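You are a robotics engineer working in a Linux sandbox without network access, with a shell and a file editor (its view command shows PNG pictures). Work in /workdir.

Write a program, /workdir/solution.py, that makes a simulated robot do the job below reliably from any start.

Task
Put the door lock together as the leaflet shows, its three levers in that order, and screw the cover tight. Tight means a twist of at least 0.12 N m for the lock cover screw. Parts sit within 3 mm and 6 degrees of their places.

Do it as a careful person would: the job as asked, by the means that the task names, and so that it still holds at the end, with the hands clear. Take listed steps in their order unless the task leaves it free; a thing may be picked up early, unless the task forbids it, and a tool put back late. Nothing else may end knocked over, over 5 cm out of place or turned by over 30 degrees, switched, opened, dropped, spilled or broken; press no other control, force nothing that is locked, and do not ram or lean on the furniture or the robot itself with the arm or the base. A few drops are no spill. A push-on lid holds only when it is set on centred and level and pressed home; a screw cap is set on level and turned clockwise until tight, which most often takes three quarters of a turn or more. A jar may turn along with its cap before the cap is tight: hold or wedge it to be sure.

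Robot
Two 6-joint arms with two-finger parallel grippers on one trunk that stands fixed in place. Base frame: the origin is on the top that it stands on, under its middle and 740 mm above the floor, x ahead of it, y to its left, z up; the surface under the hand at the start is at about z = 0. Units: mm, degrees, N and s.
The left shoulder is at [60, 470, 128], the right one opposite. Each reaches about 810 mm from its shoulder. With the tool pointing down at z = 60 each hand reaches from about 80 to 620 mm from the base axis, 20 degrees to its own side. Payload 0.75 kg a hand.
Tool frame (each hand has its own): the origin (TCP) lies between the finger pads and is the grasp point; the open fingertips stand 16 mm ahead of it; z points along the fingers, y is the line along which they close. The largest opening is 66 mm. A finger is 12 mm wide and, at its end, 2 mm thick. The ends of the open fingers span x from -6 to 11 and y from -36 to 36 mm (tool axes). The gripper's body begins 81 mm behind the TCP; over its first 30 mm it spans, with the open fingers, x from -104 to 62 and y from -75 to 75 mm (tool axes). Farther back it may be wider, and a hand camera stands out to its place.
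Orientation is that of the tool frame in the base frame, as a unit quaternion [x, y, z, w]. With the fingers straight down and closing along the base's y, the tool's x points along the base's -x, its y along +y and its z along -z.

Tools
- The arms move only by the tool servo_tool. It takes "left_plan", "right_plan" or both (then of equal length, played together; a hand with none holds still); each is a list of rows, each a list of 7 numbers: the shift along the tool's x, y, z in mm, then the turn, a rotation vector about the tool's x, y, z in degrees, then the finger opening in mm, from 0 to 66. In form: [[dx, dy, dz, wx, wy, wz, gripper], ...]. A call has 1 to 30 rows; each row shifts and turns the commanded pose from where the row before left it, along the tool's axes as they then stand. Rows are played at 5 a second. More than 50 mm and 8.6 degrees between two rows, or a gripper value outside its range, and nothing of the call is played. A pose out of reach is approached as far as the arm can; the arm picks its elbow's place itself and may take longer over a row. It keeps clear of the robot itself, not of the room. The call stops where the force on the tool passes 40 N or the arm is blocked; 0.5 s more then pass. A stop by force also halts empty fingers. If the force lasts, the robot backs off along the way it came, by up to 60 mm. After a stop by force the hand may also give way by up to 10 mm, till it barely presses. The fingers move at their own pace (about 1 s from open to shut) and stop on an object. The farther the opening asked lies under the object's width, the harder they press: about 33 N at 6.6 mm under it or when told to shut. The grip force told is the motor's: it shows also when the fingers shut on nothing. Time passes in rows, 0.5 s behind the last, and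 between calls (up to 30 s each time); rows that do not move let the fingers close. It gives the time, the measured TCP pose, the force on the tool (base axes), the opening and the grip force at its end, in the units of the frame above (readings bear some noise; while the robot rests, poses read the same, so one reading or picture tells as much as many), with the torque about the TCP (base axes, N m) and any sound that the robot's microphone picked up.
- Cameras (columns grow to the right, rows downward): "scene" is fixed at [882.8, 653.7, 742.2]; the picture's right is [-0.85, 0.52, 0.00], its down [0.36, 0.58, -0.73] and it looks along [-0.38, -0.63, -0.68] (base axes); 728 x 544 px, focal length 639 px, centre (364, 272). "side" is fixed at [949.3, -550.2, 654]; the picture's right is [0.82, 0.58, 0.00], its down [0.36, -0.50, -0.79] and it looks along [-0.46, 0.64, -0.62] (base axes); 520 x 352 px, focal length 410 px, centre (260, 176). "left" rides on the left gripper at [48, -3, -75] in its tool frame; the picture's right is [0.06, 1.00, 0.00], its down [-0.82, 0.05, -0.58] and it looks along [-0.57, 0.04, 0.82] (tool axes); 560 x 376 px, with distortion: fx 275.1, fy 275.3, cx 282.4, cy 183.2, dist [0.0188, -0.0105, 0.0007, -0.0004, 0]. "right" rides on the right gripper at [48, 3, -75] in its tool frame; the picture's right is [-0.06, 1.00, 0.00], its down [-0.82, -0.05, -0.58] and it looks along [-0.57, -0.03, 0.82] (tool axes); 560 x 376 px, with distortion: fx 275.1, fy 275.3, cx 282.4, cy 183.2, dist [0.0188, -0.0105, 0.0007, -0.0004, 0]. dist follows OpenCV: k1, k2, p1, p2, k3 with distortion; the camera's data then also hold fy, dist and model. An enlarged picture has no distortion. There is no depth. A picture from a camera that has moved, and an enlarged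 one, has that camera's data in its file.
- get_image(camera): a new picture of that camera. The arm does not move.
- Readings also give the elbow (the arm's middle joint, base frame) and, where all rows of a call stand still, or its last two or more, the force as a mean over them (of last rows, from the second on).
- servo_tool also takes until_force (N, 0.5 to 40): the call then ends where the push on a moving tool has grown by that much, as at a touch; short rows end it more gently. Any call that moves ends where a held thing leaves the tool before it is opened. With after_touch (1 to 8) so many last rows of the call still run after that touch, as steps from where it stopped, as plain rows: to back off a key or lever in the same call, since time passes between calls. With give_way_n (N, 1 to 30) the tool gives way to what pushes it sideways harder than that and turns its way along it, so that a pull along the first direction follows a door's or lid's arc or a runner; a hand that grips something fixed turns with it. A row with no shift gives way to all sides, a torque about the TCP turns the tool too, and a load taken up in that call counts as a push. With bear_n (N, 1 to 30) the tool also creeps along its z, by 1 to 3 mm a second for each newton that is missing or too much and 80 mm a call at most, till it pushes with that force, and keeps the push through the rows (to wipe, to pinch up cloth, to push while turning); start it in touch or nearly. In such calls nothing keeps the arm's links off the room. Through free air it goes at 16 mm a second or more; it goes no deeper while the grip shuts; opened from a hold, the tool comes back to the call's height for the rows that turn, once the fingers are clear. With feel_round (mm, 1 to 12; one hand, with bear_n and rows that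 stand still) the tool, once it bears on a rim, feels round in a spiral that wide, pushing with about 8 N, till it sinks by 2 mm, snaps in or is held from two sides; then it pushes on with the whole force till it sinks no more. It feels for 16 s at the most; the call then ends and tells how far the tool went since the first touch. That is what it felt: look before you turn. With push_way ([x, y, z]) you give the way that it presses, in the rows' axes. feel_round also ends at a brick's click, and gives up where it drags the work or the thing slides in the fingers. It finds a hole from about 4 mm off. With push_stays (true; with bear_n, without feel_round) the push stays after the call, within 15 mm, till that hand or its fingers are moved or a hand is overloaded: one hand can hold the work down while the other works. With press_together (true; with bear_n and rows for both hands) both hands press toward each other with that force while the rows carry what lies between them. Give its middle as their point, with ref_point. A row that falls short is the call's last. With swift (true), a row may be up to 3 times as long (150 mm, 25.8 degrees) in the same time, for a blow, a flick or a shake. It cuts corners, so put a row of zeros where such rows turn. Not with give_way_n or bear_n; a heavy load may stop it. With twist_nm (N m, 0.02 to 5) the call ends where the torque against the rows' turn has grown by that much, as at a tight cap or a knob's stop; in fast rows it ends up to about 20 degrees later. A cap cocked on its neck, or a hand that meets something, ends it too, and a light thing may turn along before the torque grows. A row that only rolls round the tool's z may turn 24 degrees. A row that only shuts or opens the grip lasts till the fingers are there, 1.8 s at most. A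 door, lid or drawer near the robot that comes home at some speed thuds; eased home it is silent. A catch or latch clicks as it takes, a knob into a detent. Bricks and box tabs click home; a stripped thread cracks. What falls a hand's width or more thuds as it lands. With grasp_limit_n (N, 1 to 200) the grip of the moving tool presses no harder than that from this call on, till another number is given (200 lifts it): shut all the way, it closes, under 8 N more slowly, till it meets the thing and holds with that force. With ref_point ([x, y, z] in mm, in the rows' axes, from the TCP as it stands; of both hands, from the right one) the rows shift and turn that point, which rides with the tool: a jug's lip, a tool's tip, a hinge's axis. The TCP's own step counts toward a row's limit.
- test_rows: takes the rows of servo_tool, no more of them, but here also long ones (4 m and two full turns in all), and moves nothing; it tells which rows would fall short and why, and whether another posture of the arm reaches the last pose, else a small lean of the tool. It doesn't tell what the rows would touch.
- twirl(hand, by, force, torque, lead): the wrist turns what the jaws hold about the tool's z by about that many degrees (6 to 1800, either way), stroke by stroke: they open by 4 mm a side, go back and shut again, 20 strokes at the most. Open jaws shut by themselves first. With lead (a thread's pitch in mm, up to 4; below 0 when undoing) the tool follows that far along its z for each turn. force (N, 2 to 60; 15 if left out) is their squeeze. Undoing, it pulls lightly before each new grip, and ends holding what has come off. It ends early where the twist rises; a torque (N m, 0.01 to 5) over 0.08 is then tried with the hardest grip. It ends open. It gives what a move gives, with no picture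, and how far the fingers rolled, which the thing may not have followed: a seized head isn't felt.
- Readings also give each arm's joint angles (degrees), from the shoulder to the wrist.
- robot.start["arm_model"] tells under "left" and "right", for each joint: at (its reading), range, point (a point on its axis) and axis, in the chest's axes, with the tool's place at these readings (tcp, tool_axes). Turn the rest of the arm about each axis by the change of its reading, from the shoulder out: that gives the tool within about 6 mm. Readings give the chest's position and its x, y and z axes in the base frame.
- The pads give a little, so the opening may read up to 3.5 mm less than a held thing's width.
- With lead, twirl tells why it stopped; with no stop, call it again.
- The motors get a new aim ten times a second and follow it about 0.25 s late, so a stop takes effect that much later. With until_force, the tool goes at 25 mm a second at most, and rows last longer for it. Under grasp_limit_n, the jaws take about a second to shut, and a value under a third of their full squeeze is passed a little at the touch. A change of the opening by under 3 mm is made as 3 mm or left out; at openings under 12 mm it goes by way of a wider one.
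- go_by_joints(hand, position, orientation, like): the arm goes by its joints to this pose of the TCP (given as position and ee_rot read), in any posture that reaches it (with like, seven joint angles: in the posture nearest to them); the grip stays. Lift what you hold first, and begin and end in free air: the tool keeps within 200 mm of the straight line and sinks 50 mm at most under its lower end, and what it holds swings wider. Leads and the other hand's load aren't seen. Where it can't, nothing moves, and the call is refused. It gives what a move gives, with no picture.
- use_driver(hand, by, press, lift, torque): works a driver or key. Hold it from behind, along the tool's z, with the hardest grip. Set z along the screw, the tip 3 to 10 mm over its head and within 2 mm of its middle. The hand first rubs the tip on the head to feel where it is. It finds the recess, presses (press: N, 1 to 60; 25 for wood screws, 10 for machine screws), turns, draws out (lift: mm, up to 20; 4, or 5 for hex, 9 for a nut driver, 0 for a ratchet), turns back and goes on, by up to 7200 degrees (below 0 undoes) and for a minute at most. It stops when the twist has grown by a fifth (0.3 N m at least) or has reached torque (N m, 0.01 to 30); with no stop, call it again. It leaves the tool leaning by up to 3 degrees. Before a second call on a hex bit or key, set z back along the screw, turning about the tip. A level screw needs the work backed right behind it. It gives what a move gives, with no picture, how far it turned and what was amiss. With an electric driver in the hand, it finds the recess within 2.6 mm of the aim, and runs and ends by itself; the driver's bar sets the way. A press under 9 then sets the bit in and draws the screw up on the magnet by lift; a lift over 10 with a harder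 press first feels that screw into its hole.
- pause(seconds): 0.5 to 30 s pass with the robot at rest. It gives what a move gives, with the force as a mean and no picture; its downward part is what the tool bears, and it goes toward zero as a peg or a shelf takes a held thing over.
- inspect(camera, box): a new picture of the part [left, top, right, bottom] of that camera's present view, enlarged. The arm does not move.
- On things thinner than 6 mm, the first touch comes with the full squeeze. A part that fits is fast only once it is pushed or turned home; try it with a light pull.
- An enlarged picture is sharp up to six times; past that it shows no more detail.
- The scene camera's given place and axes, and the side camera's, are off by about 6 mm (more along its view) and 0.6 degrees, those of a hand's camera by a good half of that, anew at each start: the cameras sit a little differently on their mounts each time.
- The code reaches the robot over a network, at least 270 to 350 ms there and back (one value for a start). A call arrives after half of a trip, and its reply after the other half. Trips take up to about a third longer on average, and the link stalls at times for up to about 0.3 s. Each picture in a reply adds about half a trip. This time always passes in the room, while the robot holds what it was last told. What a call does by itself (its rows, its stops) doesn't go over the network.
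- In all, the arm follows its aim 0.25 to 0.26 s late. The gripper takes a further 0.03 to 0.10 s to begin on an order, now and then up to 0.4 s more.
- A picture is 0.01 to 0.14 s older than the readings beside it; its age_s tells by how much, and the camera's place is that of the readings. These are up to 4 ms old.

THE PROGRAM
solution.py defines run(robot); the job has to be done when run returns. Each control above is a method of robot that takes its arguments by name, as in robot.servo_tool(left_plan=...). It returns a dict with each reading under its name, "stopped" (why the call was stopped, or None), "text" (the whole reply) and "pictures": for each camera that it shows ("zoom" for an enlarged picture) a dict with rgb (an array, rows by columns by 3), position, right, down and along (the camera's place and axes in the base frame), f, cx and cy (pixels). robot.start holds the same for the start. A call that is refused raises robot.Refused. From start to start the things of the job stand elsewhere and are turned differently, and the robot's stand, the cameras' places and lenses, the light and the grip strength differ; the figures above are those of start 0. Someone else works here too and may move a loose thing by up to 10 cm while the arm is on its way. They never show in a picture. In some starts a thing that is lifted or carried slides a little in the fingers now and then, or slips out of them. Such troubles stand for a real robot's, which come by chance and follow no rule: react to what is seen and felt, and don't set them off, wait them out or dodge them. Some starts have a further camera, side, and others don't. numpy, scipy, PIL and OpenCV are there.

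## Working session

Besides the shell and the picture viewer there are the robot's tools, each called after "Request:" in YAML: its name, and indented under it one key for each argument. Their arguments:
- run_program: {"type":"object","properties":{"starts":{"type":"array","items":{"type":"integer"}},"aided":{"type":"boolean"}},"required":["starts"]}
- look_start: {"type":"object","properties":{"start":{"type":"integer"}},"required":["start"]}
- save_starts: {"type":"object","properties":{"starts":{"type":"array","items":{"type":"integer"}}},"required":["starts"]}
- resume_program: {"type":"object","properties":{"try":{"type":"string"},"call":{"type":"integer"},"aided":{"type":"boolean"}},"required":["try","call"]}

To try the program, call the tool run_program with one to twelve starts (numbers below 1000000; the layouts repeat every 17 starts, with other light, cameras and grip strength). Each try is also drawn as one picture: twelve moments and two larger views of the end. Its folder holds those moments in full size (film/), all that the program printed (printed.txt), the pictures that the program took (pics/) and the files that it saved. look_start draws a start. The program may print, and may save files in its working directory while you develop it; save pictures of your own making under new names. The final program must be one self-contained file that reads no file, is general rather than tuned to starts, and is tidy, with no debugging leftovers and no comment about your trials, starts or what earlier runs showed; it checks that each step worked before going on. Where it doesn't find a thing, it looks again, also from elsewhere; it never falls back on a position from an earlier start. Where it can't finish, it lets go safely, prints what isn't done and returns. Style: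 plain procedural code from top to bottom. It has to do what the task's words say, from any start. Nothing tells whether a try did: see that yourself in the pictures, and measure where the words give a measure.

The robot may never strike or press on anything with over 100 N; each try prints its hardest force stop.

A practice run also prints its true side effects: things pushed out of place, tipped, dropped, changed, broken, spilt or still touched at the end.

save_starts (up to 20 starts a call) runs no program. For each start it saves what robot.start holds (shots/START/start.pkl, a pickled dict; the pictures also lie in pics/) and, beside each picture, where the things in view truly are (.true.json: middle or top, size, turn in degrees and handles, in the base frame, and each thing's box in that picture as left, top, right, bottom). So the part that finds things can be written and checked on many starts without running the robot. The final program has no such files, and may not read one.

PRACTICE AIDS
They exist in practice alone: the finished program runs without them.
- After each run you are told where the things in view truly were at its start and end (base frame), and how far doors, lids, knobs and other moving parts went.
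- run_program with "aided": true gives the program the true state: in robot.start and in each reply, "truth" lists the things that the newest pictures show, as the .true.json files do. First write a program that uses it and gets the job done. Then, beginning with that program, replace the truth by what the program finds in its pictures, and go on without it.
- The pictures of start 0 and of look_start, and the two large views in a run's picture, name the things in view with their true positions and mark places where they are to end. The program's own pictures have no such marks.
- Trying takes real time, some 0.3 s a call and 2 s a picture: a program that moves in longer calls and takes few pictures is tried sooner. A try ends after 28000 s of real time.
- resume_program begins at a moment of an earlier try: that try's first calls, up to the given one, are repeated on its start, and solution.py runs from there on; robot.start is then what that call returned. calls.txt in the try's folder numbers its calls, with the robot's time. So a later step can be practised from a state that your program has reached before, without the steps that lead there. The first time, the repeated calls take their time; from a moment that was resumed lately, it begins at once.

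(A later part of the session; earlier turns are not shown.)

```bash
cd /workdir; for d in runs/040_start*; do echo "== $d"; grep -E '!! (fit_part|recover|CRASH)|FORCED|CHECKED|REVIEW|DRAG |GAVE|==== END' $d/log.txt | cut -c1-150 | awk '{k=$0; sub(/^ *[0-9.]+ /,"",k); if(k!=p) print; p=k}' | head -24; done
```

```text
== runs/040_start240
 110.3 DRAG right case [456.36  31.59 -11.75] -> [396.36 -40.41   0.25] 6
 139.1 CHECKED [] True
 201.3 FORCED latch
 210.3 CHECKED ['latch'] False
 273.1 REVIEW latch True [ 0.43 -0.56 -0.09 -0.64 -0.25  0.16]
 319.1 REVIEW follower True [ 0.07 -0.4  -0.34  0.65 -0.4   0.01]
 384.9 REVIEW spring True [-0.96  0.14  0.41  1.45 -0.52 -0.31]
 447.6 REVIEW dead bolt True [ 0.64  0.31  1.57 -1.   -2.96 -0.04]
 495.7 REVIEW brass lever True [-0.31  0.52 -0.4   0.1   0.93 -0.78]
 503.4 ==== END None real 685 cpu 78
== runs/040_start241
 194.6 DRAG left case [507.14  37.92 -29.2 ] -> [437.14 -70.08 -11.2 ] 9
 242.6 CHECKED [] True
 286.2 DRAG right case [433.52 -70.97 -11.74] -> [443.52 -70.97  -5.74] 1
 311.0 CHECKED [] True
 384.6 FORCED latch
 392.0 CHECKED ['latch'] False
 461.6 REVIEW latch True [-0.08 -0.18 -0.31  1.41 -0.17 -0.02]
 513.7 REVIEW follower True [ 0.28  0.25 -0.15  0.19  0.05  0.02]
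 619.1 REVIEW spring True [ 0.43  0.22  0.81  0.47 -1.49 -0.86]
 680.0 REVIEW dead bolt True [-0.35 -0.29  0.26 -1.72  0.18 -0.13]
 729.4 REVIEW brass lever True [-1.32 -0.47  1.33  0.49  0.1   0.2 ]
 735.7 ==== END None real 938 cpu 133
== runs/040_start242
 123.3 DRAG right case [492.64  -1.22 -12.67] -> [392.64 -61.22  -0.67] 10
 155.7 CHECKED [] True
 165.7 !! fit_part the latch is not where it was
 244.0 FORCED latch
 250.2 CHECKED ['latch'] False
 309.4 REVIEW latch True [-0.06  0.25  1.17  0.89  1.38 -0.4 ]
 373.1 !! fit_part the right arm was stopped: stopped in row 6 (right hand): the held thing left the tool; the commanded pose is now the measured one
 399.2 CHECKED ['latch'] True
 516.1 REVIEW follower True [ 0.47 -0.21  0.48  0.19  0.05  0.51]
 569.8 REVIEW spring True [ 1.2  -0.11  1.88  0.15 -1.79  0.01]
 576.4 DRAG right case [388.6  -60.68   0.21] -> [398.6  -24.68   0.21] 3
 612.1 CHECKED ['latch', 'follower', 'spring'] False
 758.6 REVIEW follower True [ 0.32 -0.02 -0.27  0.23 -0.03  1.23]
 833.7 !! fit_part the right arm was stopped: stopped in row 6 (right hand): the held thing left the tool; the commanded pose is now the measured one
 894.8 REVIEW dead bolt False [ 1.32 -1.33  5.69 -4.19 -7.76  0.08]
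 900.3 CHECKED ['latch', 'follower', 'spring'] True
 927.3 !! fit_part the right arm was stopped: stopped in row 4 (right hand): the held thing left the tool; the commanded pose is now the measured one
 958.0 !! fit_part the dead bolt offers the right hand no grip
 980.1 DRAG left case [400.21 -25.69  -1.07] -> [380.21 -49.69  -1.07] 2
1018.2 DRAG right case [367.57 -57.23  -2.7 ] -> [387.57 -57.23  -2.7 ] 2
1052.7 DRAG right case [398.5  -63.3   -4.63] -> [388.5  -63.3   -4.63] 1
1091.3 CHECKED ['latch', 'follower', 'spring'] True
1095.6 !! fit_part the dead bolt is not where it was
1098.3 DRAG right case [392.9  -66.56  -5.98] -> [382.9  -66.56  -5.98] 1
== runs/040_start243
  99.8 DRAG left case [ 407.54  101.58 -171.47] -> [357.54  41.58  92.53] 17
 189.4 CHECKED [] True
 246.8 FORCED latch
 301.9 REVIEW follower True [-0.04 -0.13  0.5   0.18  0.36 -1.  ]
 457.5 !! fit_part the spring does not go down into its seat
 491.2 CHECKED ['latch', 'follower'] False
 551.1 REVIEW latch True [ 0.91 -0.16 -0.44  1.15 -0.09  0.11]
 612.5 REVIEW spring True [ 0.4   0.07  2.2   0.11 -1.28 -1.02]
 668.0 REVIEW dead bolt True [ 0.6  -0.1   1.05 -0.55 -2.14  0.09]
 721.4 REVIEW brass lever True [ 0.51  0.25 -0.42 -0.52 -0.26 -0.88]
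 729.5 ==== END None real 947 cpu 99
== runs/040_start244
 164.2 DRAG right case [ 510.42   28.92 -168.16] -> [400.42  28.92  89.84] 17
 223.4 DRAG left case [449.97  49.42 134.95] -> [389.97  37.42  92.95] 7
 271.5 CHECKED [] True
 339.4 FORCED latch
 395.7 REVIEW follower True [ 0.08 -0.1  -0.63 -0.14  0.7  -0.16]
 588.5 !! fit_part the spring does not go down into its seat
 632.9 CHECKED ['latch', 'follower'] False
 636.2 DRAG left case [383.2   33.72  91.35] -> [443.2   93.72   1.35] 15
 699.7 CHECKED [] True
 859.2 REVIEW latch True [ 0.97 -0.02 -0.16 -0.82 -0.11  0.64]
 868.0 DRAG right case [444.74  94.69   2.52] -> [414.74  10.69   2.52] 7
 914.7 CHECKED ['latch', 'follower'] True
1015.9 REVIEW spring True [-0.22  0.17  0.85  0.08 -0.86  0.23]
1084.1 REVIEW dead bolt True [-0.52  0.24 -0.1   0.07 -0.01 -0.13]
1164.9 REVIEW brass lever True [-0.37  1.21 -0.18  1.99 -0.17 -2.3 ]
1173.7 ==== END None real 1416 cpu 147
== runs/040_start245
 137.5 DRAG right case [ 521.06   22.85 -164.46] -> [361.06  10.85  87.54] 19
 194.3 DRAG right case [376.97  15.94  99.04] -> [366.97   3.94  87.04] 2
 225.8 CHECKED [] True
 285.3 FORCED latch
 333.1 REVIEW follower True [ 0.26 -0.38 -0.21  0.08  0.09  0.02]
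 452.8 REVIEW spring False [ 0.21  1.07  5.07 -1.32 22.11 -5.43]
 462.9 DRAG left case [371.93   1.3   90.6 ] -> [371.93  37.3   90.6 ] 3
 499.6 CHECKED ['latch', 'follower'] False
 580.6 REVIEW latch True [-0.12 -0.09  1.84 -0.21  0.7  -0.53]
 588.1 DRAG left case [372.58   1.17  90.49] -> [372.58  37.17  84.49] 3
 633.5 CHECKED ['latch', 'follower'] True
 678.2 !! fit_part the spring offers the left hand no grip
 687.9 DRAG right case [383.15  41.84  86.67] -> [373.15   5.84  86.67] 3
 726.0 CHECKED ['latch', 'follower', 'spring'] True
 786.9 REVIEW dead bolt True [ 0.48 -0.19  0.46 -0.97 -1.31 -0.13]
 831.6 REVIEW brass lever False [-0.12  0.   10.05  2.61  2.21  0.44]
 840.6 DRAG left case [369.3    7.48  87.54] -> [519.3   55.48 171.54] 15
 873.4 DRAG left case [415.07  22.78 108.61] -> [515.07  58.78 174.61] 11
 903.3 DRAG left case [419.04  21.78 107.86] -> [519.04  57.78 173.86] 11
 930.6 DRAG left case [427.    23.   107.62] -> [517.    59.   173.62] 11
 957.7 CHECKED [] True
 972.4 ==== END None real 1253 cpu 148
== runs/040_start246
 111.7 DRAG left case [469.89  85.43  -2.34] -> [409.89  13.43  99.66] 17
 195.5 CHECKED [] True
 216.1 !! fit_part the latch is not where it was
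 274.6 !! fit_part the right arm was stopped: stopped in row 4 (right hand): the held thing left the tool; the commanded pose is now the measured one
 276.5 CHECKED [] True
 333.7 FORCED latch
 362.3 !! fit_part the right arm was stopped: stopped in row 6 (right hand): the held thing left the tool; the commanded pose is now the measured one
 388.0 DRAG right case [407.38  10.54  97.81] -> [397.38  58.54  97.81] 4
 442.6 CHECKED ['latch'] False
 446.0 DRAG left case [400.67  56.83  97.38] -> [410.67 128.83  97.38] 6
 471.0 CHECKED [] True
 523.9 REVIEW latch True [ 0.4  -0.17  0.35  0.43  0.35  0.16]
 523.9 DRAG left case [411.   132.61  97.57] -> [401.    60.61  97.57] 6
 558.8 CHECKED ['latch'] False
 562.2 DRAG left case [403.58  58.63  98.7 ] -> [403.58 130.63  98.7 ] 6
 587.8 CHECKED [] True
 649.3 REVIEW latch True [-0.09 -0.05  0.08  0.25  0.36  0.19]
 649.3 DRAG left case [400.17 131.98  98.71] -> [400.17  59.98  98.71] 6
 684.1 CHECKED ['latch'] False
 687.6 DRAG left case [398.08  58.75  98.55] -> [408.08 130.75  98.55] 6
 713.1 CHECKED [] True
 766.7 REVIEW latch True [-0.17 -0.09  0.4  -0.09  0.68  0.09]
 766.7 DRAG left case [408.61 132.36  98.78] -> [398.61  60.36  98.78] 6
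 803.0 CHECKED ['latch'] False
== runs/040_start247
 133.0 DRAG right case [438.09  12.98 173.94] -> [398.09 -59.02 173.94] 6
 167.6 CHECKED [] True
 180.1 !! fit_part the latch is not where it was
 250.0 REVIEW latch True [ 0.1  -0.34  0.09  0.4   0.56 -0.  ]
 309.2 REVIEW follower True [ 0.34  0.43 -0.45 -0.12  0.05 -0.22]
 366.8 REVIEW spring True [0.1  0.26 1.21 0.58 0.69 0.02]
 432.3 FORCED dead bolt
 478.2 REVIEW brass lever True [-0.17  0.1  -0.07 -1.88  0.4  -0.41]
 486.7 ==== END None real 675 cpu 75
== runs/040_start248
 124.5 DRAG right case [512.52  37.66 -39.45] -> [422.52 -10.34   2.55] 9
 180.4 CHECKED [] True
 238.1 REVIEW latch True [ 0.13  0.44 -0.4   2.75 -0.14 -0.1 ]
 298.3 REVIEW follower True [ 0.33  0.02  0.32 -0.08  0.    0.44]
 364.8 REVIEW spring True [-0.79  0.11  2.06 -0.19  1.03 -0.51]
 424.2 FORCED dead bolt
 473.7 REVIEW brass lever True [ 0.5  -0.18 -0.31  0.38 -0.25  0.69]
 482.6 ==== END None real 689 cpu 74
== runs/040_start249
 119.9 DRAG right case [427.23  31.66 -79.1 ] -> [477.23 -28.34  -1.1 ] 13
 176.2 CHECKED [] True
 229.0 REVIEW latch True [-0.69  0.14  1.58  0.77  0.71 -0.1 ]
 280.5 REVIEW follower True [ 0.14  0.02  0.3  -0.03  1.11  0.56]
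 371.8 REVIEW spring True [-1.36  0.52  0.18 -0.72  0.92 -0.84]
 444.4 FORCED dead bolt
 455.9 CHECKED ['latch', 'follower', 'spring', 'dead bolt'] False
 560.4 REVIEW dead bolt True [ 0.68  0.2   1.28 -0.72  0.71  0.11]
 615.8 REVIEW brass lever True [ 0.18 -0.41 -0.14  0.41  0.48 -0.21]
 624.7 ==== END None real 795 cpu 93
== runs/040_start34006
 115.2 DRAG right case [ 513.8    29.45 -167.7 ] -> [413.8   29.45  84.3 ] 18
 167.1 DRAG right case [461.87  44.28 113.99] -> [401.87  32.28  89.99] 6
 208.8 CHECKED [] True
 228.7 !! fit_part the right arm was stopped: stopped in row 6 (right hand): the held thing left the tool; the commanded pose is now the measured one
 278.3 REVIEW latch True [ 1.12  0.21 -0.45  0.74  0.06  0.01]
 329.9 REVIEW follower True [ 0.05  0.72  0.24  1.07 -0.24 -1.63]
 394.1 REVIEW spring True [-1.25 -0.12  0.54  3.27  0.73  0.  ]
 453.8 REVIEW dead bolt True [-0.5   0.21  1.2  -0.92 -2.39  0.1 ]
 510.7 REVIEW brass lever True [-0.09  0.62 -0.36 -1.36  0.06 -1.32]
 519.0 ==== END None real 727 cpu 83
== runs/040_start8503
 100.5 DRAG left case [510.69  39.08 -28.43] -> [450.69 -68.92 -10.43] 9
 147.6 CHECKED [] True
 161.7 DRAG right case [444.48 -69.82 -11.51] -> [514.48 -57.82  18.49] 7
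 195.1 CHECKED [] True
 300.1 REVIEW latch True [-0.72  0.05  0.68  0.92  0.39  0.23]
 357.0 REVIEW follower True [ 0.13 -0.18  0.76 -0.01  0.02 -0.17]
 414.4 REVIEW spring True [-0.25  0.05  0.28  2.25 -0.21  0.16]
 414.4 DRAG right case [511.19 -54.73  18.38] -> [411.19 -66.73  -5.62] 10
 474.0 CHECKED ['latch', 'follower', 'spring'] True
 501.9 !! fit_part the right arm was stopped: stopped in row 3 (right hand): the held thing left the tool; the commanded pose is now the measured one
 561.2 REVIEW dead bolt False [-0.35 -1.34  0.74 -6.08  0.16  0.32]
 566.8 CHECKED ['latch', 'follower', 'spring'] True
 620.6 REVIEW brass lever True [ 0.23 -0.4   1.45  0.74 -2.74  0.48]
 629.2 ==== END None real 846 cpu 104
```

```bash
cd /workdir && cat dev/tr.py dev/w.sh; bash dev/w.sh 040_start246 520 565 | cut -c1-200 | head -60; python dev/tr.py 040_start246 520 560 case,latch\ bolt | cut -c1-220
```

```text
"""tr.py RUN t0 t1 word : true poses of a thing over time, also relative to the case."""
import sys; sys.path.insert(0,'/workdir/dev')
import pickle,numpy as np
np.set_printoptions(precision=1,suppress=True)
f=open('/workdir/runs/%s/log.pkl'%sys.argv[1],'rb'); t0,t1=float(sys.argv[2]),float(sys.argv[3]); last={}; case=None; n=-1
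while True:
    try: name,k,r,tag=pickle.load(f); n+=1
    except Exception: break
    tr=r.get('truth',[]); t=r.get('time_s',None)
    if t is not None: now=t
    for x in tr:
        if x['name']=='rim lock case': case=x
    if not t0<=now<=t1: continue
    out=[]
    for x in tr:
        if any(w in x['name'] for w in sys.argv[4].split(',')):
            a=np.radians(case['yaw']); d=np.array(x['centre'],float)-np.r_[case['centre'][:2],0]
            out.append('%s %s y%d t%d rel %s'%(x['name'][-9:],[int(v) for v in x['centre']],x['yaw'],x['tilt'],np.array([d[0]*np.cos(a)+d[1]*np.sin(a),-d[0]*np.sin(a)+d[1]*np.cos(a)])))
    out=' | '.join(out)
    if out and out!=last.get(0): print(n,'%.0f'%now,out); last[0]=out
#!/bin/bash
# w.sh run t0 t1 [drop-pattern] [width]: compact log between two times
awk -v a=$2 -v b=$3 '$1+0>=a && $1+0<=b' /workdir/runs/$1/log.txt | grep -v -E "search|saw |settle True|CHECK|${4:-zzzz}" | sed -e 's/np.float64//g; s/np.int64//g; s/  */ /g; s/\[ /[/g; s/ \]/]/g; s/\(\.[0-9]\)[0-9]*/\1/g; s/\.0\([], ]\)/\1/g; s/observe //; s/^ //; s/^\([0-9]*\)\.[0-9]/\1/' | cut -c1-${5:-130}
523 #109 case left True 
523 #110 latch left True 
523 REVIEW latch True [0.4 -0.1 0.3 0.4 0.3 0.1]
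523 best_grip left case 0.4 w 3 18 lean 10 [71.5 -28.7 33.1]
523 best_grip right case 3.9 w 3 12 lean 30 [-26.5 45.5 33.9]
523 DRAG left case [411. 132.6 97.5] -> [401. 60.6 97.5] 6
529 #111 case left True 
531 #112 case left True 
536 grasp left [429.4 207.3 33.4] F [1. 0.3 4.2] M [0 -0 -0.1] w 2.8 25.3 None
538 drag step [8.1 -19.1 0.6] case [420.1 113.2 98.2] F [-4.5 8.5 -0.9]
538 #113 case scene True 
541 drag step [-3.3 -23.6 0.9] case [415.5 86.6 98.5] F [-3.5 7.2 0.1]
541 #114 case scene True 
543 drag step [-12.2 -27.5 -0.9] case [405.3 61.7 98.7] F [-1.6 6.5 -2.7]
543 #115 case scene True 
549 #116 case left True 
549 DRAGGED [403.4 58.6 98.6]
549 #117 case scene True 
549 #118 case side True 
554 #119 case left True 
554 #120 latch left True 
558 #121 case left True 
558 #122 latch left True 
558 INSIDE latch ('TRUE', [7.8, -0.8, 0.2], 'tilt', 0) 0.0
558 LOCATE latch [381.1 31.2 28.7]
562 #123 case left True 
562 #124 latch left True 
562 best_grip left case 0.9 w 3 18 lean 10 [71.5 -28.7 33.1]
562 best_grip right case 3.8 w 3 12 lean 30 [-26.5 45.5 33.9]
562 DRAG left case [403.5 58.6 98.7] -> [403.5 130.6 98.7] 6
340 520 lock case [415, 134, 25] y98 t0 rel [ 0. -0.] | atch bolt [397, 99, 35] y98 t0 rel [-32.2  22.7]
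351 536 lock case [414, 134, 25] y98 t0 rel [ 0. -0.] | atch bolt [397, 99, 35] y98 t0 rel [-32.3  21.7]
352 538 lock case [421, 115, 25] y97 t0 rel [ 0. -0.] | atch bolt [403, 85, 35] y96 t0 rel [-27.6  21.5]
353 538 lock case [421, 111, 25] y98 t0 rel [ 0. -0.] | atch bolt [403, 81, 35] y98 t0 rel [-27.2  22. ]
354 541 lock case [423, 90, 25] y100 t0 rel [ 0. -0.] | atch bolt [405, 63, 35] y100 t0 rel [-23.5  22.4]
356 544 lock case [411, 63, 25] y99 t0 rel [ 0. -0.] | atch bolt [393, 36, 35] y100 t0 rel [-23.9  22. ]
357 544 lock case [407, 60, 25] y99 t0 rel [ 0. -0.] | atch bolt [390, 33, 35] y99 t0 rel [-24.  21.]
358 546 lock case [407, 60, 25] y99 t0 rel [ 0. -0.] | atch bolt [390, 32, 35] y99 t0 rel [-25.   21.2]
```

```bash
cd /workdir && bash dev/w.sh 040_start242 758 1610 '#[0-9]|sink|drag step' 150 | head -120
```

```text
758 REVIEW follower True [0.3 -0 -0.2 0.2 -0 1.2]
766 best_grip right dead bolt inf
766 best_grip right dead bolt inf
766 best_grip right dead bolt inf
766 best_grip right dead bolt inf
766 best_grip right dead bolt ROUGH 9.7 w 25.2 40 lean 0 [-38.5 -1.3 4.4]
779 grasp right [396.2 -175.8 9.3] F [-0.8 -0.7 3.9] M [0 0.1 -0.1] w 12.5 24.3 None
781 put_plan dead bolt cost 4.3 [418.1 -485.3 20.3 45. 20.]
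781 PUT DOWN dead bolt [418.1 -485.3 20.3 45. 20.]
795 LOCATE dead bolt [419 -485.7 20.6]
811 best_grip right dead bolt inf
811 best_grip right dead bolt 11.1 w 21.8 37 lean 51 [-35.7 0. 8.1]
811 best_grip right dead bolt 11.1 w 21.8 37 lean 51 [-35.7 0. 8.1]
811 best_grip right dead bolt 11.1 w 21.8 37 lean 51 [-35.7 0. 8.1]
831 grasp right [415 -526.7 3.9] F [-1.2 -0.4 5.2] M [-0 0 -0] w 21.4 23.6 None
833 !! send the right arm was stopped: stopped in row 6 (right hand): the held thing left the tool; the commanded pose is now the measured one
833 !! send the right arm was stopped: stopped in row 6 (right hand): the held thing left the tool; the commanded pose is now the measured one
833 !! play the right arm was stopped: stopped in row 6 (right hand): the held thing left the tool; the commanded pose is now the measured one
833 !! bring_in the right arm was stopped: stopped in row 6 (right hand): the held thing left the tool; the commanded pose is now the measured one
833 !! fit_part the right arm was stopped: stopped in row 6 (right hand): the held thing left the tool; the commanded pose is now the measured one
833 LOCATE dead bolt [440.8 -500.3 50.4]
840 best_grip right dead bolt 1.3 w 21.8 37 lean 13 [-33. 0. 7.5]
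850 grasp right [418.8 -525.8 6.1] F [-0.2 0.4 2.7] M [0 0.1 0] w 22.1 23.8 None
852 seat_plan dead bolt cost 0.8 drop 1.5 lean 9
858 at seat dead bolt [-1.9 3.1 39.2 -3.5 1.1 0.] ('TRUE', [-1.6, 3.5, 32.5], 'tilt', 172)
861 at seat dead bolt [0.7 -2.4 25.3 -4.6 0.2 -0] ('TRUE', [0.5, -2.4, 18.5], 'tilt', 172)
887 at seat dead bolt [0.2 -0.1 3.4 -4 -1.7 0.1] ('TRUE', [0.4, 0.6, 0.5], 'tilt', 174)
894 REVIEW dead bolt False [1.3 -1.3 5.6 -4.1 -7.7 0]
900 INSIDE latch ('TRUE', [1.4, -0.5, 0.2], 'tilt', 0) 0.0
900 INSIDE follower ('TRUE', [1, 0.1, 0.4], 'tilt', 0) -133.0
900 INSIDE spring ('TRUE', [0.8, -0.4, 0.1], 'tilt', 45) -180.0
904 best_grip right dead bolt inf
904 best_grip right dead bolt inf
904 best_grip right dead bolt inf
904 best_grip right dead bolt inf
904 best_grip right dead bolt ROUGH 11.2 w 33.1 48 lean 0 [-42.3 4.9 4.3]
924 settle False calls 6 [-0.1 -1.5 -4.6 -0.2 0.3 0.1]
925 grasp right [326.2 -39.4 40.8] F [-3.6 -3.4 1.6] M [0 0 0] w 5.3 24 None
927 !! send the right arm was stopped: stopped in row 4 (right hand): the held thing left the tool; the commanded pose is now the measured one
927 !! send the right arm was stopped: stopped in row 4 (right hand): the held thing left the tool; the commanded pose is now the measured one
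927 !! play the right arm was stopped: stopped in row 4 (right hand): the held thing left the tool; the commanded pose is now the measured one
927 !! bring_in the right arm was stopped: stopped in row 4 (right hand): the held thing left the tool; the commanded pose is now the measured one
927 !! fit_part the right arm was stopped: stopped in row 4 (right hand): the held thing left the tool; the commanded pose is now the measured one
927 LOCATE dead bolt [374 -51.4 58.7]
931 best_grip right dead bolt inf
931 best_grip right dead bolt inf
931 best_grip right dead bolt inf
931 best_grip right dead bolt inf
931 best_grip right dead bolt ROUGH 11.7 w 31.7 47 lean 0 [-44.5 -1.1 8.8]
931 RAKE dead bolt [381.7 -49.8 34.4 -1.9 14.6] ([389, -52, 35], -1, 178)
958 !! rake the dead bolt offers the right hand no grip
958 !! bring_in the dead bolt offers the right hand no grip
958 !! fit_part the dead bolt offers the right hand no grip
958 LOCATE dead bolt [381.7 -49.8 34.4]
962 best_grip left case 1.2 w 3 12 lean 20 [32.3 45.5 33.4]
962 best_grip right case 3.2 w 3 12 lean 20 [32.3 45.5 33.4]
980 DRAG left case [400.2 -25.6 -1] -> [380.2 -49.6 -1] 2
993 grasp left [433.9 18.9 33.2] F [-0.1 1.2 5.] M [0. 0.1 -0] w 2.6 23.9 None
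1008 DRAGGED [367.2 -57.8 -2.6]
1008 best_grip left case 2.7 w 3 18 lean 10 [-28.7 45.5 33.1]
1008 best_grip right case 1.6 w 3 18 lean 10 [71.5 -28.7 33.1]
1018 DRAG right case [367.5 -57.2 -2.7] -> [387.5 -57.2 -2.7] 2
1031 grasp right [437.7 -89.5 33.6] F [4.8 3.8 0.3] M [0 -0 0] w 2.6 23.5 None
1052 DRAGGED [398.5 -63.6 -4.6]
1052 best_grip left case 2.9 w 3 18 lean 10 [-28.7 45.5 33.1]
1052 best_grip right case 1.7 w 3 12 lean 10 [71.5 0.6 36]
1052 DRAG right case [398.5 -63.3 -4.6] -> [388.5 -63.3 -4.6] 1
1069 grasp right [469.7 -68.7 36.4] F [-7.8 -6. 0.9] M [0 0 0] w 2.6 23.9 None
1080 DRAGGED [393 -66.6 -5.8]
1091 INSIDE latch ('TRUE', [1.3, -0.2, 0.2], 'tilt', 0) 0.0
1091 INSIDE follower ('TRUE', [-0.2, 0.2, 0.4], 'tilt', 0) -132.0
1091 INSIDE spring ('TRUE', [-0.3, -0.1, 0.1], 'tilt', 44) -180.0
1095 !! examine the dead bolt is not where it was
1095 !! bring_in the dead bolt is not where it was
1095 !! fit_part the dead bolt is not where it was
1095 LOCATE dead bolt [384.4 -55.7 57.3]
1098 best_grip left case 3 w 3 12 lean 10 [-28.7 45.5 33.1]
1098 best_grip right case 1.8 w 3 12 lean 10 [71.5 0.6 36]
1098 DRAG right case [392.9 -66.5 -5.9] -> [382.9 -66.5 -5.9] 1
1119 grasp right [464 -74.2 36.5] F [-5.9 -3.2 0.2] M [0.1 -0.1 0] w 2.6 24 None
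1129 DRAGGED [385.6 -70.5 -7]
1135 INSIDE latch ('TRUE', [1.8, 0.4, 0.2], 'tilt', 0) 0.0
1135 INSIDE follower ('TRUE', [-0.3, 0.2, 0.4], 'tilt', 0) -131.0
1135 INSIDE spring ('TRUE', [0.3, -0.4, 0.1], 'tilt', 45) -180.0
1139 best_grip right dead bolt 4 w 21.8 27 lean 12 [-33. 0. 9.]
1139 best_grip right dead bolt ROUGH 10.3 w 23.1 32 lean 15 [-37.9 -0.4 10]
1159 !! grasp the fingers did not get hold of the dead bolt
1159 !! bring_in the fingers did not get hold of the dead bolt
1159 !! fit_part the fingers did not get hold of the dead bolt
1166 best_grip right dead bolt 3.9 w 21.8 27 lean 14 [-33. 0. 9.]
1166 best_grip right dead bolt ROUGH 9.8 w 24.6 40 lean 15 [-38.1 0 9.6]
1166 RAKE dead bolt [370.6 -93.1 38.4 -7.6 13.8] ([377, -95, 35], -7, 178)
1189 !! rake the dead bolt offers the right hand no grip
1189 !! bring_in the dead bolt offers the right hand no grip
1189 !! fit_part the dead bolt offers the right hand no grip
1189 LOCATE dead bolt [370.6 -93.1 38.4]
1198 best_grip right dead bolt 4.1 w 21.8 27 lean 14 [-33. 0. 9.]
1211 grasp right [337.7 -90.1 38.9] F [0. 1.3 4.7] M [0 0.1 0] w 21.8 23.9 None
1213 seat_plan dead bolt cost 0.2 drop 0 lean 3
1215 at seat dead bolt [-2.2 -0.3 36.9 -5.2 0.7 0.2] ('TRUE', [-3, -0.7, 29.5], 'tilt', 171)
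1218 at seat dead bolt [0.1 0.1 26.5 -4.7 -0.2 -0.] ('TRUE', [0, -0.4, 19.5], 'tilt', 173)
1237 at seat dead bolt [3 -0.9 7.8 -12.8 -6.8 0.2] ('TRUE', [1, -0.2, -0.5], 'tilt', 177)
1240 at seat dead bolt [-1.3 1.8 28.1 -3.6 -0.5 -0.2] ('TRUE', [-3.4, 3.2, 21.5], 'tilt', 172)
1256 at seat dead bolt [0.2 0.4 13.1 8.6 3.5 -1.7] ('TRUE', [-0.1, 0.6, 2.5], 'tilt', 165)
1259 at seat dead bolt [2.7 -0.9 26.2 -3.1 1.7 0.8] ('TRUE', [2.1, -1.1, 17.5], 'tilt', 170)
1286 at seat dead bolt [2.6 0.2 7.4 -2.4 -5.6 -0] ('TRUE', [3, 0, 0.5], 'tilt', 175)
1289 at seat dead bolt [-1.7 0.2 28.4 -4.1 -0.5 0.3] ('TRUE', [-2, -0.6, 20.5], 'tilt', 172)
1312 at seat dead bolt [-1.4 0.1 5.7 -4 0.7 -0] ('TRUE', [-1, -0.5, 0.5], 'tilt', 173)
1315 at seat dead bolt [2.1 -1.6 28.7 -5.5 -4 0.2] ('TRUE', [0.3, -2.3, 22.5], 'tilt', 173)
1335 at seat dead bolt [0.7 0 6.6 -1.3 -6.2 0] ('TRUE', [0, -0.4, -0.5], 'tilt', 175)
1339 at seat dead bolt [-0.5 0.4 27.5 -4.8 -0.1 0.5] ('TRUE', [-2, -0.6, 20.5], 'tilt', 171)
1357 at seat dead bolt [1.5 0.3 12.5 -5.8 1.5 -0] ('TRUE', [1, -0.2, 0.5], 'tilt', 174)
1360 at seat dead bolt [1.4 -0.5 26.2 -3.6 0.4 -0.1] ('TRUE', [1.1, -1.2, 13.5], 'tilt', 175)
1382 at seat dead bolt [-0.2 0.2 17.3 -2.8 -3.9 0] ('TRUE', [-1, -0.5, 4.5], 'tilt', 172)
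1382 !! bring_in the dead bolt does not go down into its seat
1382 !! fit_part the dead bolt does not go down into its seat
1385 put_plan dead bolt cost 3.6 [422.5 -485.6 20.3 0. 20.]
1385 PUT DOWN dead bolt [422.5 -485.6 20.3 0. 20.]
1393 settle False calls 2 [-2 0.6 -3.5 0 0.2 0.3]
1397 LOCATE dead bolt [424.5 -486.5 23.9]
```

```bash
cd /workdir && bash dev/w.sh 040_start242 781 930 'sink|drag step|best_grip|!!' 150 | grep -E 'dead' | head -40; python dev/tr.py 040_start242 760 1610 dead | awk 'NR%6==0' | head -40;  bash dev/w.sh 040_start242 1397 1610 '#[0-9]|sink|drag step' 150 | head -30
```

```text
781 #176 dead bolt right True 
781 put_plan dead bolt cost 4.3 [418.1 -485.3 20.3 45. 20.]
781 PUT DOWN dead bolt [418.1 -485.3 20.3 45. 20.]
795 LOCATE dead bolt [419 -485.7 20.6]
799 ENTER #177 dead bolt right [439.6 -500.6 14.9 45.8 177.7]
811 #178 dead bolt right True 
819 #179 dead bolt right True 
821 #180 dead bolt right True 
833 LOCATE dead bolt [440.8 -500.3 50.4]
837 ENTER #181 dead bolt right [440.7 -503.2 7.5 45.8 12.9]
840 #182 dead bolt right True 
844 #183 dead bolt right True 
846 #184 dead bolt right True 
852 #185 dead bolt right True 
852 seat_plan dead bolt cost 0.8 drop 1.5 lean 9
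858 #186 dead bolt right True 
858 at seat dead bolt [-1.9 3.1 39.2 -3.5 1.1 0.] ('TRUE', [-1.6, 3.5, 32.5], 'tilt', 172)
861 #188 dead bolt right True 
861 at seat dead bolt [0.7 -2.4 25.3 -4.6 0.2 -0] ('TRUE', [0.5, -2.4, 18.5], 'tilt', 172)
887 #190 dead bolt right True 
887 at seat dead bolt [0.2 -0.1 3.4 -4 -1.7 0.1] ('TRUE', [0.4, 0.6, 0.5], 'tilt', 174)
894 #193 dead bolt right True 
894 #195 dead bolt scene False share 0.3 len 1056
894 #197 dead bolt side False share 0.3 len 798
894 REVIEW dead bolt False [1.3 -1.3 5.6 -4.1 -7.7 0]
904 #203 dead bolt right True 
912 #204 dead bolt right True 
914 #205 dead bolt right True 
927 LOCATE dead bolt [374 -51.4 58.7]
928 #207 dead bolt right True 
550 790 dead bolt [426, -482, 27] y46 t82 rel [  26.9 -454.6]
591 859 dead bolt [379, -49, 68] y-1 t172 rel [-27.6 -22.5]
600 868 dead bolt [381, -53, 54] y-1 t172 rel [-25.5 -26.4]
606 875 dead bolt [381, -54, 49] y-1 t173 rel [-25.5 -27.4]
613 883 dead bolt [381, -52, 36] y-1 t175 rel [-25.6 -25.4]
660 954 dead bolt [396, -51, 35] y-1 t178 rel [-12.6 -25.2]
707 1031 dead bolt [361, -83, 35] y-3 t178 rel [-11.7 -25.6]
720 1045 dead bolt [391, -89, 35] y-5 t178 rel [-12.8 -26.2]
785 1122 dead bolt [379, -94, 35] y-7 t178 rel [-13.1 -24.8]
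852 1218 dead bolt [364, -94, 54] y-7 t173 rel [-26.  -26.4]
860 1228 dead bolt [364, -94, 39] y-7 t174 rel [-26.  -26.4]
871 1241 dead bolt [361, -90, 57] y-7 t172 rel [-29.4 -22.8]
879 1249 dead bolt [364, -92, 45] y-7 t172 rel [-26.2 -24.4]
892 1263 dead bolt [367, -96, 51] y-8 t171 rel [-22.8 -28. ]
898 1270 dead bolt [365, -94, 47] y-8 t172 rel [-25.  -26.2]
905 1279 dead bolt [366, -94, 36] y-7 t175 rel [-24.  -26.1]
920 1295 dead bolt [362, -92, 52] y-7 t172 rel [-28.2 -24.6]
926 1302 dead bolt [363, -94, 40] y-7 t172 rel [-27.  -26.5]
938 1315 dead bolt [365, -96, 58] y-7 t173 rel [-24.7 -28.2]
945 1324 dead bolt [363, -94, 43] y-7 t173 rel [-27.  -26.5]
951 1331 dead bolt [363, -94, 36] y-7 t174 rel [-27.  -26.5]
963 1344 dead bolt [364, -94, 46] y-7 t172 rel [-26.  -26.4]
974 1358 dead bolt [365, -94, 36] y-7 t174 rel [-25.  -26.2]
985 1369 dead bolt [362, -94, 48] y-7 t175 rel [-28.  -26.6]
999 1385 dead bolt [362, -97, 73] y-6 t172 rel [-27.2 -28. ]
1029 1430 dead bolt [433, -486, 43] y0 t178 rel [  84.1 -407.4]
1035 1437 dead bolt [425, -485, 7] y0 t178 rel [  76.  -407.3]
1059 1468 dead bolt [428, -485, 7] y0 t178 rel [  79. -407.]
1078 1493 dead bolt [427, -485, 9] y1 t179 rel [  78.  -407.1]
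1097 1518 dead bolt [427, -486, 8] y0 t178 rel [  78.1 -408.1]
1117 1543 dead bolt [427, -485, 10] y0 t178 rel [  78.  -407.1]
1136 1568 dead bolt [427, -484, 32] y2 t179 rel [  77.9 -406.1]
1156 1594 dead bolt [427, -483, 34] y2 t178 rel [  77.8 -405.1]
1397 LOCATE dead bolt [424.5 -486.5 23.9]
1409 INSIDE latch ('TRUE', [2.2, 0.9, 0.2], 'tilt', 0) -1.0
1409 INSIDE follower ('TRUE', [0.8, 0.3, 0.4], 'tilt', 0) -132.0
1409 INSIDE spring ('TRUE', [0.7, -0, 0.1], 'tilt', 45) 179.0
1415 best_grip right dead bolt inf
1415 best_grip right dead bolt inf
1415 best_grip right dead bolt inf
1415 best_grip right dead bolt inf
1415 best_grip right dead bolt ROUGH 5.8 w 22.5 38 lean 0 [-39.1 0.3 13.5]
1427 grasp right [386.9 -485.4 1.] F [-2.8 0.8 0.1] M [0 0 -0] w 21.4 24.1 None
1429 put_plan dead bolt cost inf False
1429 PUT DOWN dead bolt [419.7 -485.7 16.7 -0.4 178.1]
1438 LOCATE dead bolt [417.1 -484.8 16.3]
1443 best_grip right dead bolt inf
1443 best_grip right dead bolt inf
1443 best_grip right dead bolt inf
1443 best_grip right dead bolt inf
1443 best_grip right dead bolt ROUGH 6.5 w 23.1 38 lean 0 [-39.4 0.8 14.6]
1457 settle False calls 5 [0.7 0.4 -1.8 0 -0.2 -0]
1458 grasp right [378.4 -485.1 2.] F [1.6 0. 0.] M [0 0 0] w 21.4 24.1 None
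1460 put_plan dead bolt cost inf False
1460 PUT DOWN dead bolt [419.8 -485.5 16.8 0 178.3]
1470 LOCATE dead bolt [419.8 -484.3 16.3]
1474 best_grip right dead bolt inf
1474 best_grip right dead bolt inf
1474 best_grip right dead bolt inf
1474 best_grip right dead bolt inf
1474 best_grip right dead bolt ROUGH 6.1 w 22.5 38 lean 0 [-39.3 0.4 13.9]
1484 grasp right [382 -477.7 0.6] F [1.7 2.8 8.7] M [0.2 0.3 0] w 21.4 24 None
1487 put_plan dead bolt cost inf False
```

```bash
cd /workdir && cd runs/040_start242 && python ../../mont.py /tmp/m.png 4 400 v177.jpg v178.jpg v179.jpg v181.jpg v182.jpg v183.jpg v185.jpg v193.jpg; cd ../..; cat src/83_regrasp.py; grep -n "dead" src/30_models.py src/45_search.py src/72_find.py
```

```text
# ---------------------------------------------------------------- putting a thing down to take it anew

YAWS = np.array(around(rz))
# Pairs of an attitude in which a thing may be let go on the bench, and the one in which it then comes to rest.
TOPPLES = ([(rx(roll), rx(0)) for roll in (0, -20, 20, -40, 40, -55, 55)]
           + [(ry(pitch), rx(0)) for pitch in (-20, 20, -68, 68, -76, 76)])
RESTS = {
    "follower": TOPPLES[:3] + [(rx(side * roll), rx(side * 90)) for side in (-1, 1) for roll in (90, 105)],
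    "spring": [(T, T) for T in around(rx, 10)], "cover": TOPPLES[:1],
    "driver": [(rx(98) @ T, rx(98) @ T) for T in around(rz)],
    **dict.fromkeys(["latch", "dead bolt"], TOPPLES), **dict.fromkeys(LEVERS, TOPPLES + [(rx(180), rx(180))]),
    **dict.fromkeys(SCREWS, [(rx(tilt) @ T, rx(76) @ T) for T in around(rz, 10) for tilt in (56, 76, 110)])}
TOLL = 3.0    # the cost of putting a thing down on its way


def gaps_on_bench(points, bodies):
    """How far these points, given as complex numbers, are from the footprints of the bodies; below zero within them."""
    free = np.ones((900, 500), np.uint8)
    for corners in bodies:
        fill_hull(free, corners[:, :2] / 2 + (0, 450), 0)
    outer, inner = (2 * cv2.distanceTransform(mask, cv2.DIST_L2, 5).clip(0, 500) for mask in (free, 1 - free))
    return (outer - inner)[(points.imag / 2 + 450).round().astype(int).clip(0, 899),
                           (points.real / 2).round().astype(int).clip(0, 499)]


def free_spot(hand, name):
    """A bare place on the bench or a board, near the thing, where the hand can lean in any direction."""
    ends, beyond = [place(board)[1, 3] for board in FURNITURE[1:3] if board in state], 255 - SIZES[name] / 2
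    points = (np.arange(280, 571, 10)[:, None] + 1j * np.arange(min(ends) - beyond, max(ends) + beyond, 10)).ravel()
    others = [corners_of(other) for other in things() if other != name and carrier[other] not in HANDS]
    tall = [corners for corners in others if corners[:, 2].max() > 40]
    costs = ((SIZES[name] + 30 - gaps_on_bench(points, others)).clip(0) * 8
             + (150 - gaps_on_bench(points, tall)).clip(0)
             + np.abs(np.abs(points - complex(*shoulder[hand][:2, 3])) - 360)
             + 0.2 * np.abs(points - complex(*place(name)[:2, 3])))
    return shift(points[costs.argmin()].real, points[costs.argmin()].imag, 0)


def on_bench(name, attitude):
    T = attitude @ shift(*-MIDDLES[name])
    return shift(0, 0, -corners_of(name, T)[:, 2].min()) @ T


def footing(name, attitude, spot):
    """Where a thing in this attitude is put down, and how far the fingers can go below it there.

    An upturned lever goes on the follower's ring, where fingers that lean enough to turn it over can take it."""
    if name in LEVERS and attitude[2, 2] < -0.9:
        return place("parts board") @ shift(55, -30, 13.5), 4.5
    return spot, 0.0


def spot_costs(hand, name, spot, attitude, grips, widths):
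    """The cost, by yaw and grip, of holding a thing on the spot; and by grip, how high the fingers keep it there."""
    tips, (spot, below) = on_bench(name, attitude) @ grips, footing(name, attitude, spot)
    drops = (0.8 - below - tips[:, 2, 3] + 5 * np.abs(tips[:, 2, 0]) + (widths / 2 + 5) * np.abs(tips[:, 2, 1])).clip(0)
    costs, good = np.full((len(YAWS), len(grips)), np.inf), (slant(tips) < 7) & (drops < 7)
    costs[:, good] = effort(hand, spot @ YAWS[:, None] @ tips[good])
    return costs, drops


def put_costs(hand, name, spot, later, grips, widths):
    """By way of resting: the cost of putting a thing down, by yaw and grip; of taking it again, by yaw; the drops."""
    poses, spans, extra = GRIPS[name]
    useful, rows = np.isfinite(later), []
    for attitude, rest in RESTS[name]:
        (costs, drops), again = spot_costs(hand, name, spot, attitude, grips, widths), np.zeros((len(YAWS), 1))
        if np.isfinite(costs).any():
            again, lifts = spot_costs(hand, name, spot, rest, poses[useful], spans[useful])
            again = again + (extra + later)[useful] + np.where(lifts > 0, np.inf, 0)
            again = again.min(1, initial=np.inf, keepdims=True)
        rows.append((costs + TOLL + drops / 3 + norm(gap(attitude, rest)) / 40, again, drops))
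    return table_of(rows)


def detour_costs(hand, name, spot, later):
    """What each grip costs afterwards, if the thing may be put down once more on its way."""
    costs, again, _ = put_costs(hand, name, spot, later, *GRIPS[name][:2])
    return np.minimum(later, (costs + again).min((0, 1)))


def put_plan(hand, name, spot, later):
    """The cost and pose of the best way to put down a thing as it lies in the fingers."""
    grip, scene, best = inv(state[name]), surroundings(name), (np.inf, None)
    tables = put_costs(hand, name, spot, later, grip[None], np.array([width_of(hand)]))
    costs, again, drops = (table[..., 0] for table in tables)
    totals, opened = costs + again, gripper(width_of(hand) + 6)
    for yaw in np.argsort(totals.min(0)):
        for way in np.argsort(totals[:, yaw])[:4]:
            T, rest = (footing(name, attitude, spot)[0] @ YAWS[yaw] @ on_bench(name, attitude)
                       for attitude in RESTS[name][way])
            T = shift(0, 0, drops[way] + 0.5) @ T
            if totals[way, yaw] < best[0] - 0.7 and room(opened, shift(0, 0, 4) @ T @ grip, scene) > 3:
                cost = costs[way, yaw] + best_grip(hand, name, GRIPS[name], later, shift(0, 0, 0.3) @ rest)["cost"]
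                best = min(best, (cost, T), key=lambda item: item[0])
                break
    return best


def put_down(hand, name, T):
    """Set the held thing on the bench at T, and see where it comes to rest."""
    goal = T @ inv(state[name])
    travel(hand, shift(0, 0, 25) @ goal)
    glide(hand, shift(0, 0, 3) @ goal, 8)
    settle(hand, goal, 5, 1, 3, free=False)
    let_go(hand, width_of(hand) + 8)
    now["missed"][name] = place(name)[:3, 3]


def rake(hand, name):
    """Draw a thing that offers no grip toward open ground, with the shut fingertips on top of it."""
    model, T, scene = MODELS[name], place(name), surroundings(name)
    rise = apply(T, model["bodies"][0].mean(0)) + np.outer(np.arange(0, 40, 0.5), UP)
    top = rise[np.argmax(depth_in(model["solids"], apply(inv(T), rise)) < 0)]
    skin, ways = apply(T, model["skin"]), np.exp(1j * np.radians(np.arange(0, 360, 15)))
    bodies = [apply(pose, body) for other, pose, _ in scene for body in other["bodies"]]
    bodies = [body for body in bodies if body[:, 2].max() > skin[:, 2].min() + 2]
    gaps = sum(gaps_on_bench(skin[:, :2] @ (1, 1j) + mm * ways[:, None], bodies).min(1).clip(0, 30)
               for mm in (8, 20, 35))
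    pull = shift(35 * ways[gaps.argmax()].real, 35 * ways[gaps.argmax()].imag, 0)
    poses = np.array([facing_pose(hand, top, lean, roll) for lean in (0, 15, 30) for roll in range(-135, 180, 45)])
    costs = effort(hand, poses) + [tightness(min(room(gripper(0), end @ pose, scene) for end in (np.eye(4), pull)))
                                   for pose in poses]
    if costs.min() < np.inf:
        start = poses[costs.argmin()]
        set_fingers(hand, 0)
        travel(hand, backed(start, 30))
        glide(hand, backed(start, 5), 8)
        settle(hand, backed(start, 3), 1.5, 1)
        glide(hand, backed(start, -6), 2, free=False)
        glide(hand, pull @ backed(start, -6), 4, free=False)
        let_go(hand, 0)
    miss(name, "offers the %s hand no grip" % hand)
src/30_models.py:163:          "dead bolt": bolt_shape(), "cover": cover_shape(), "driver": driver_shape(), "leaflet": leaflet_shape(),
src/30_models.py:189:    "dead bolt": [("brass", dots((-52, -37), (-6, 0, 6), 8)), ("grey", dots((-14, -4, 14, 24, 54), (-6, 6), 3))],
src/30_models.py:208:    "dead bolt": (tilts([0]), tilts((0, 22, -22, 45, -45, 90, -90, 180), (-12, 0, 12))),
```

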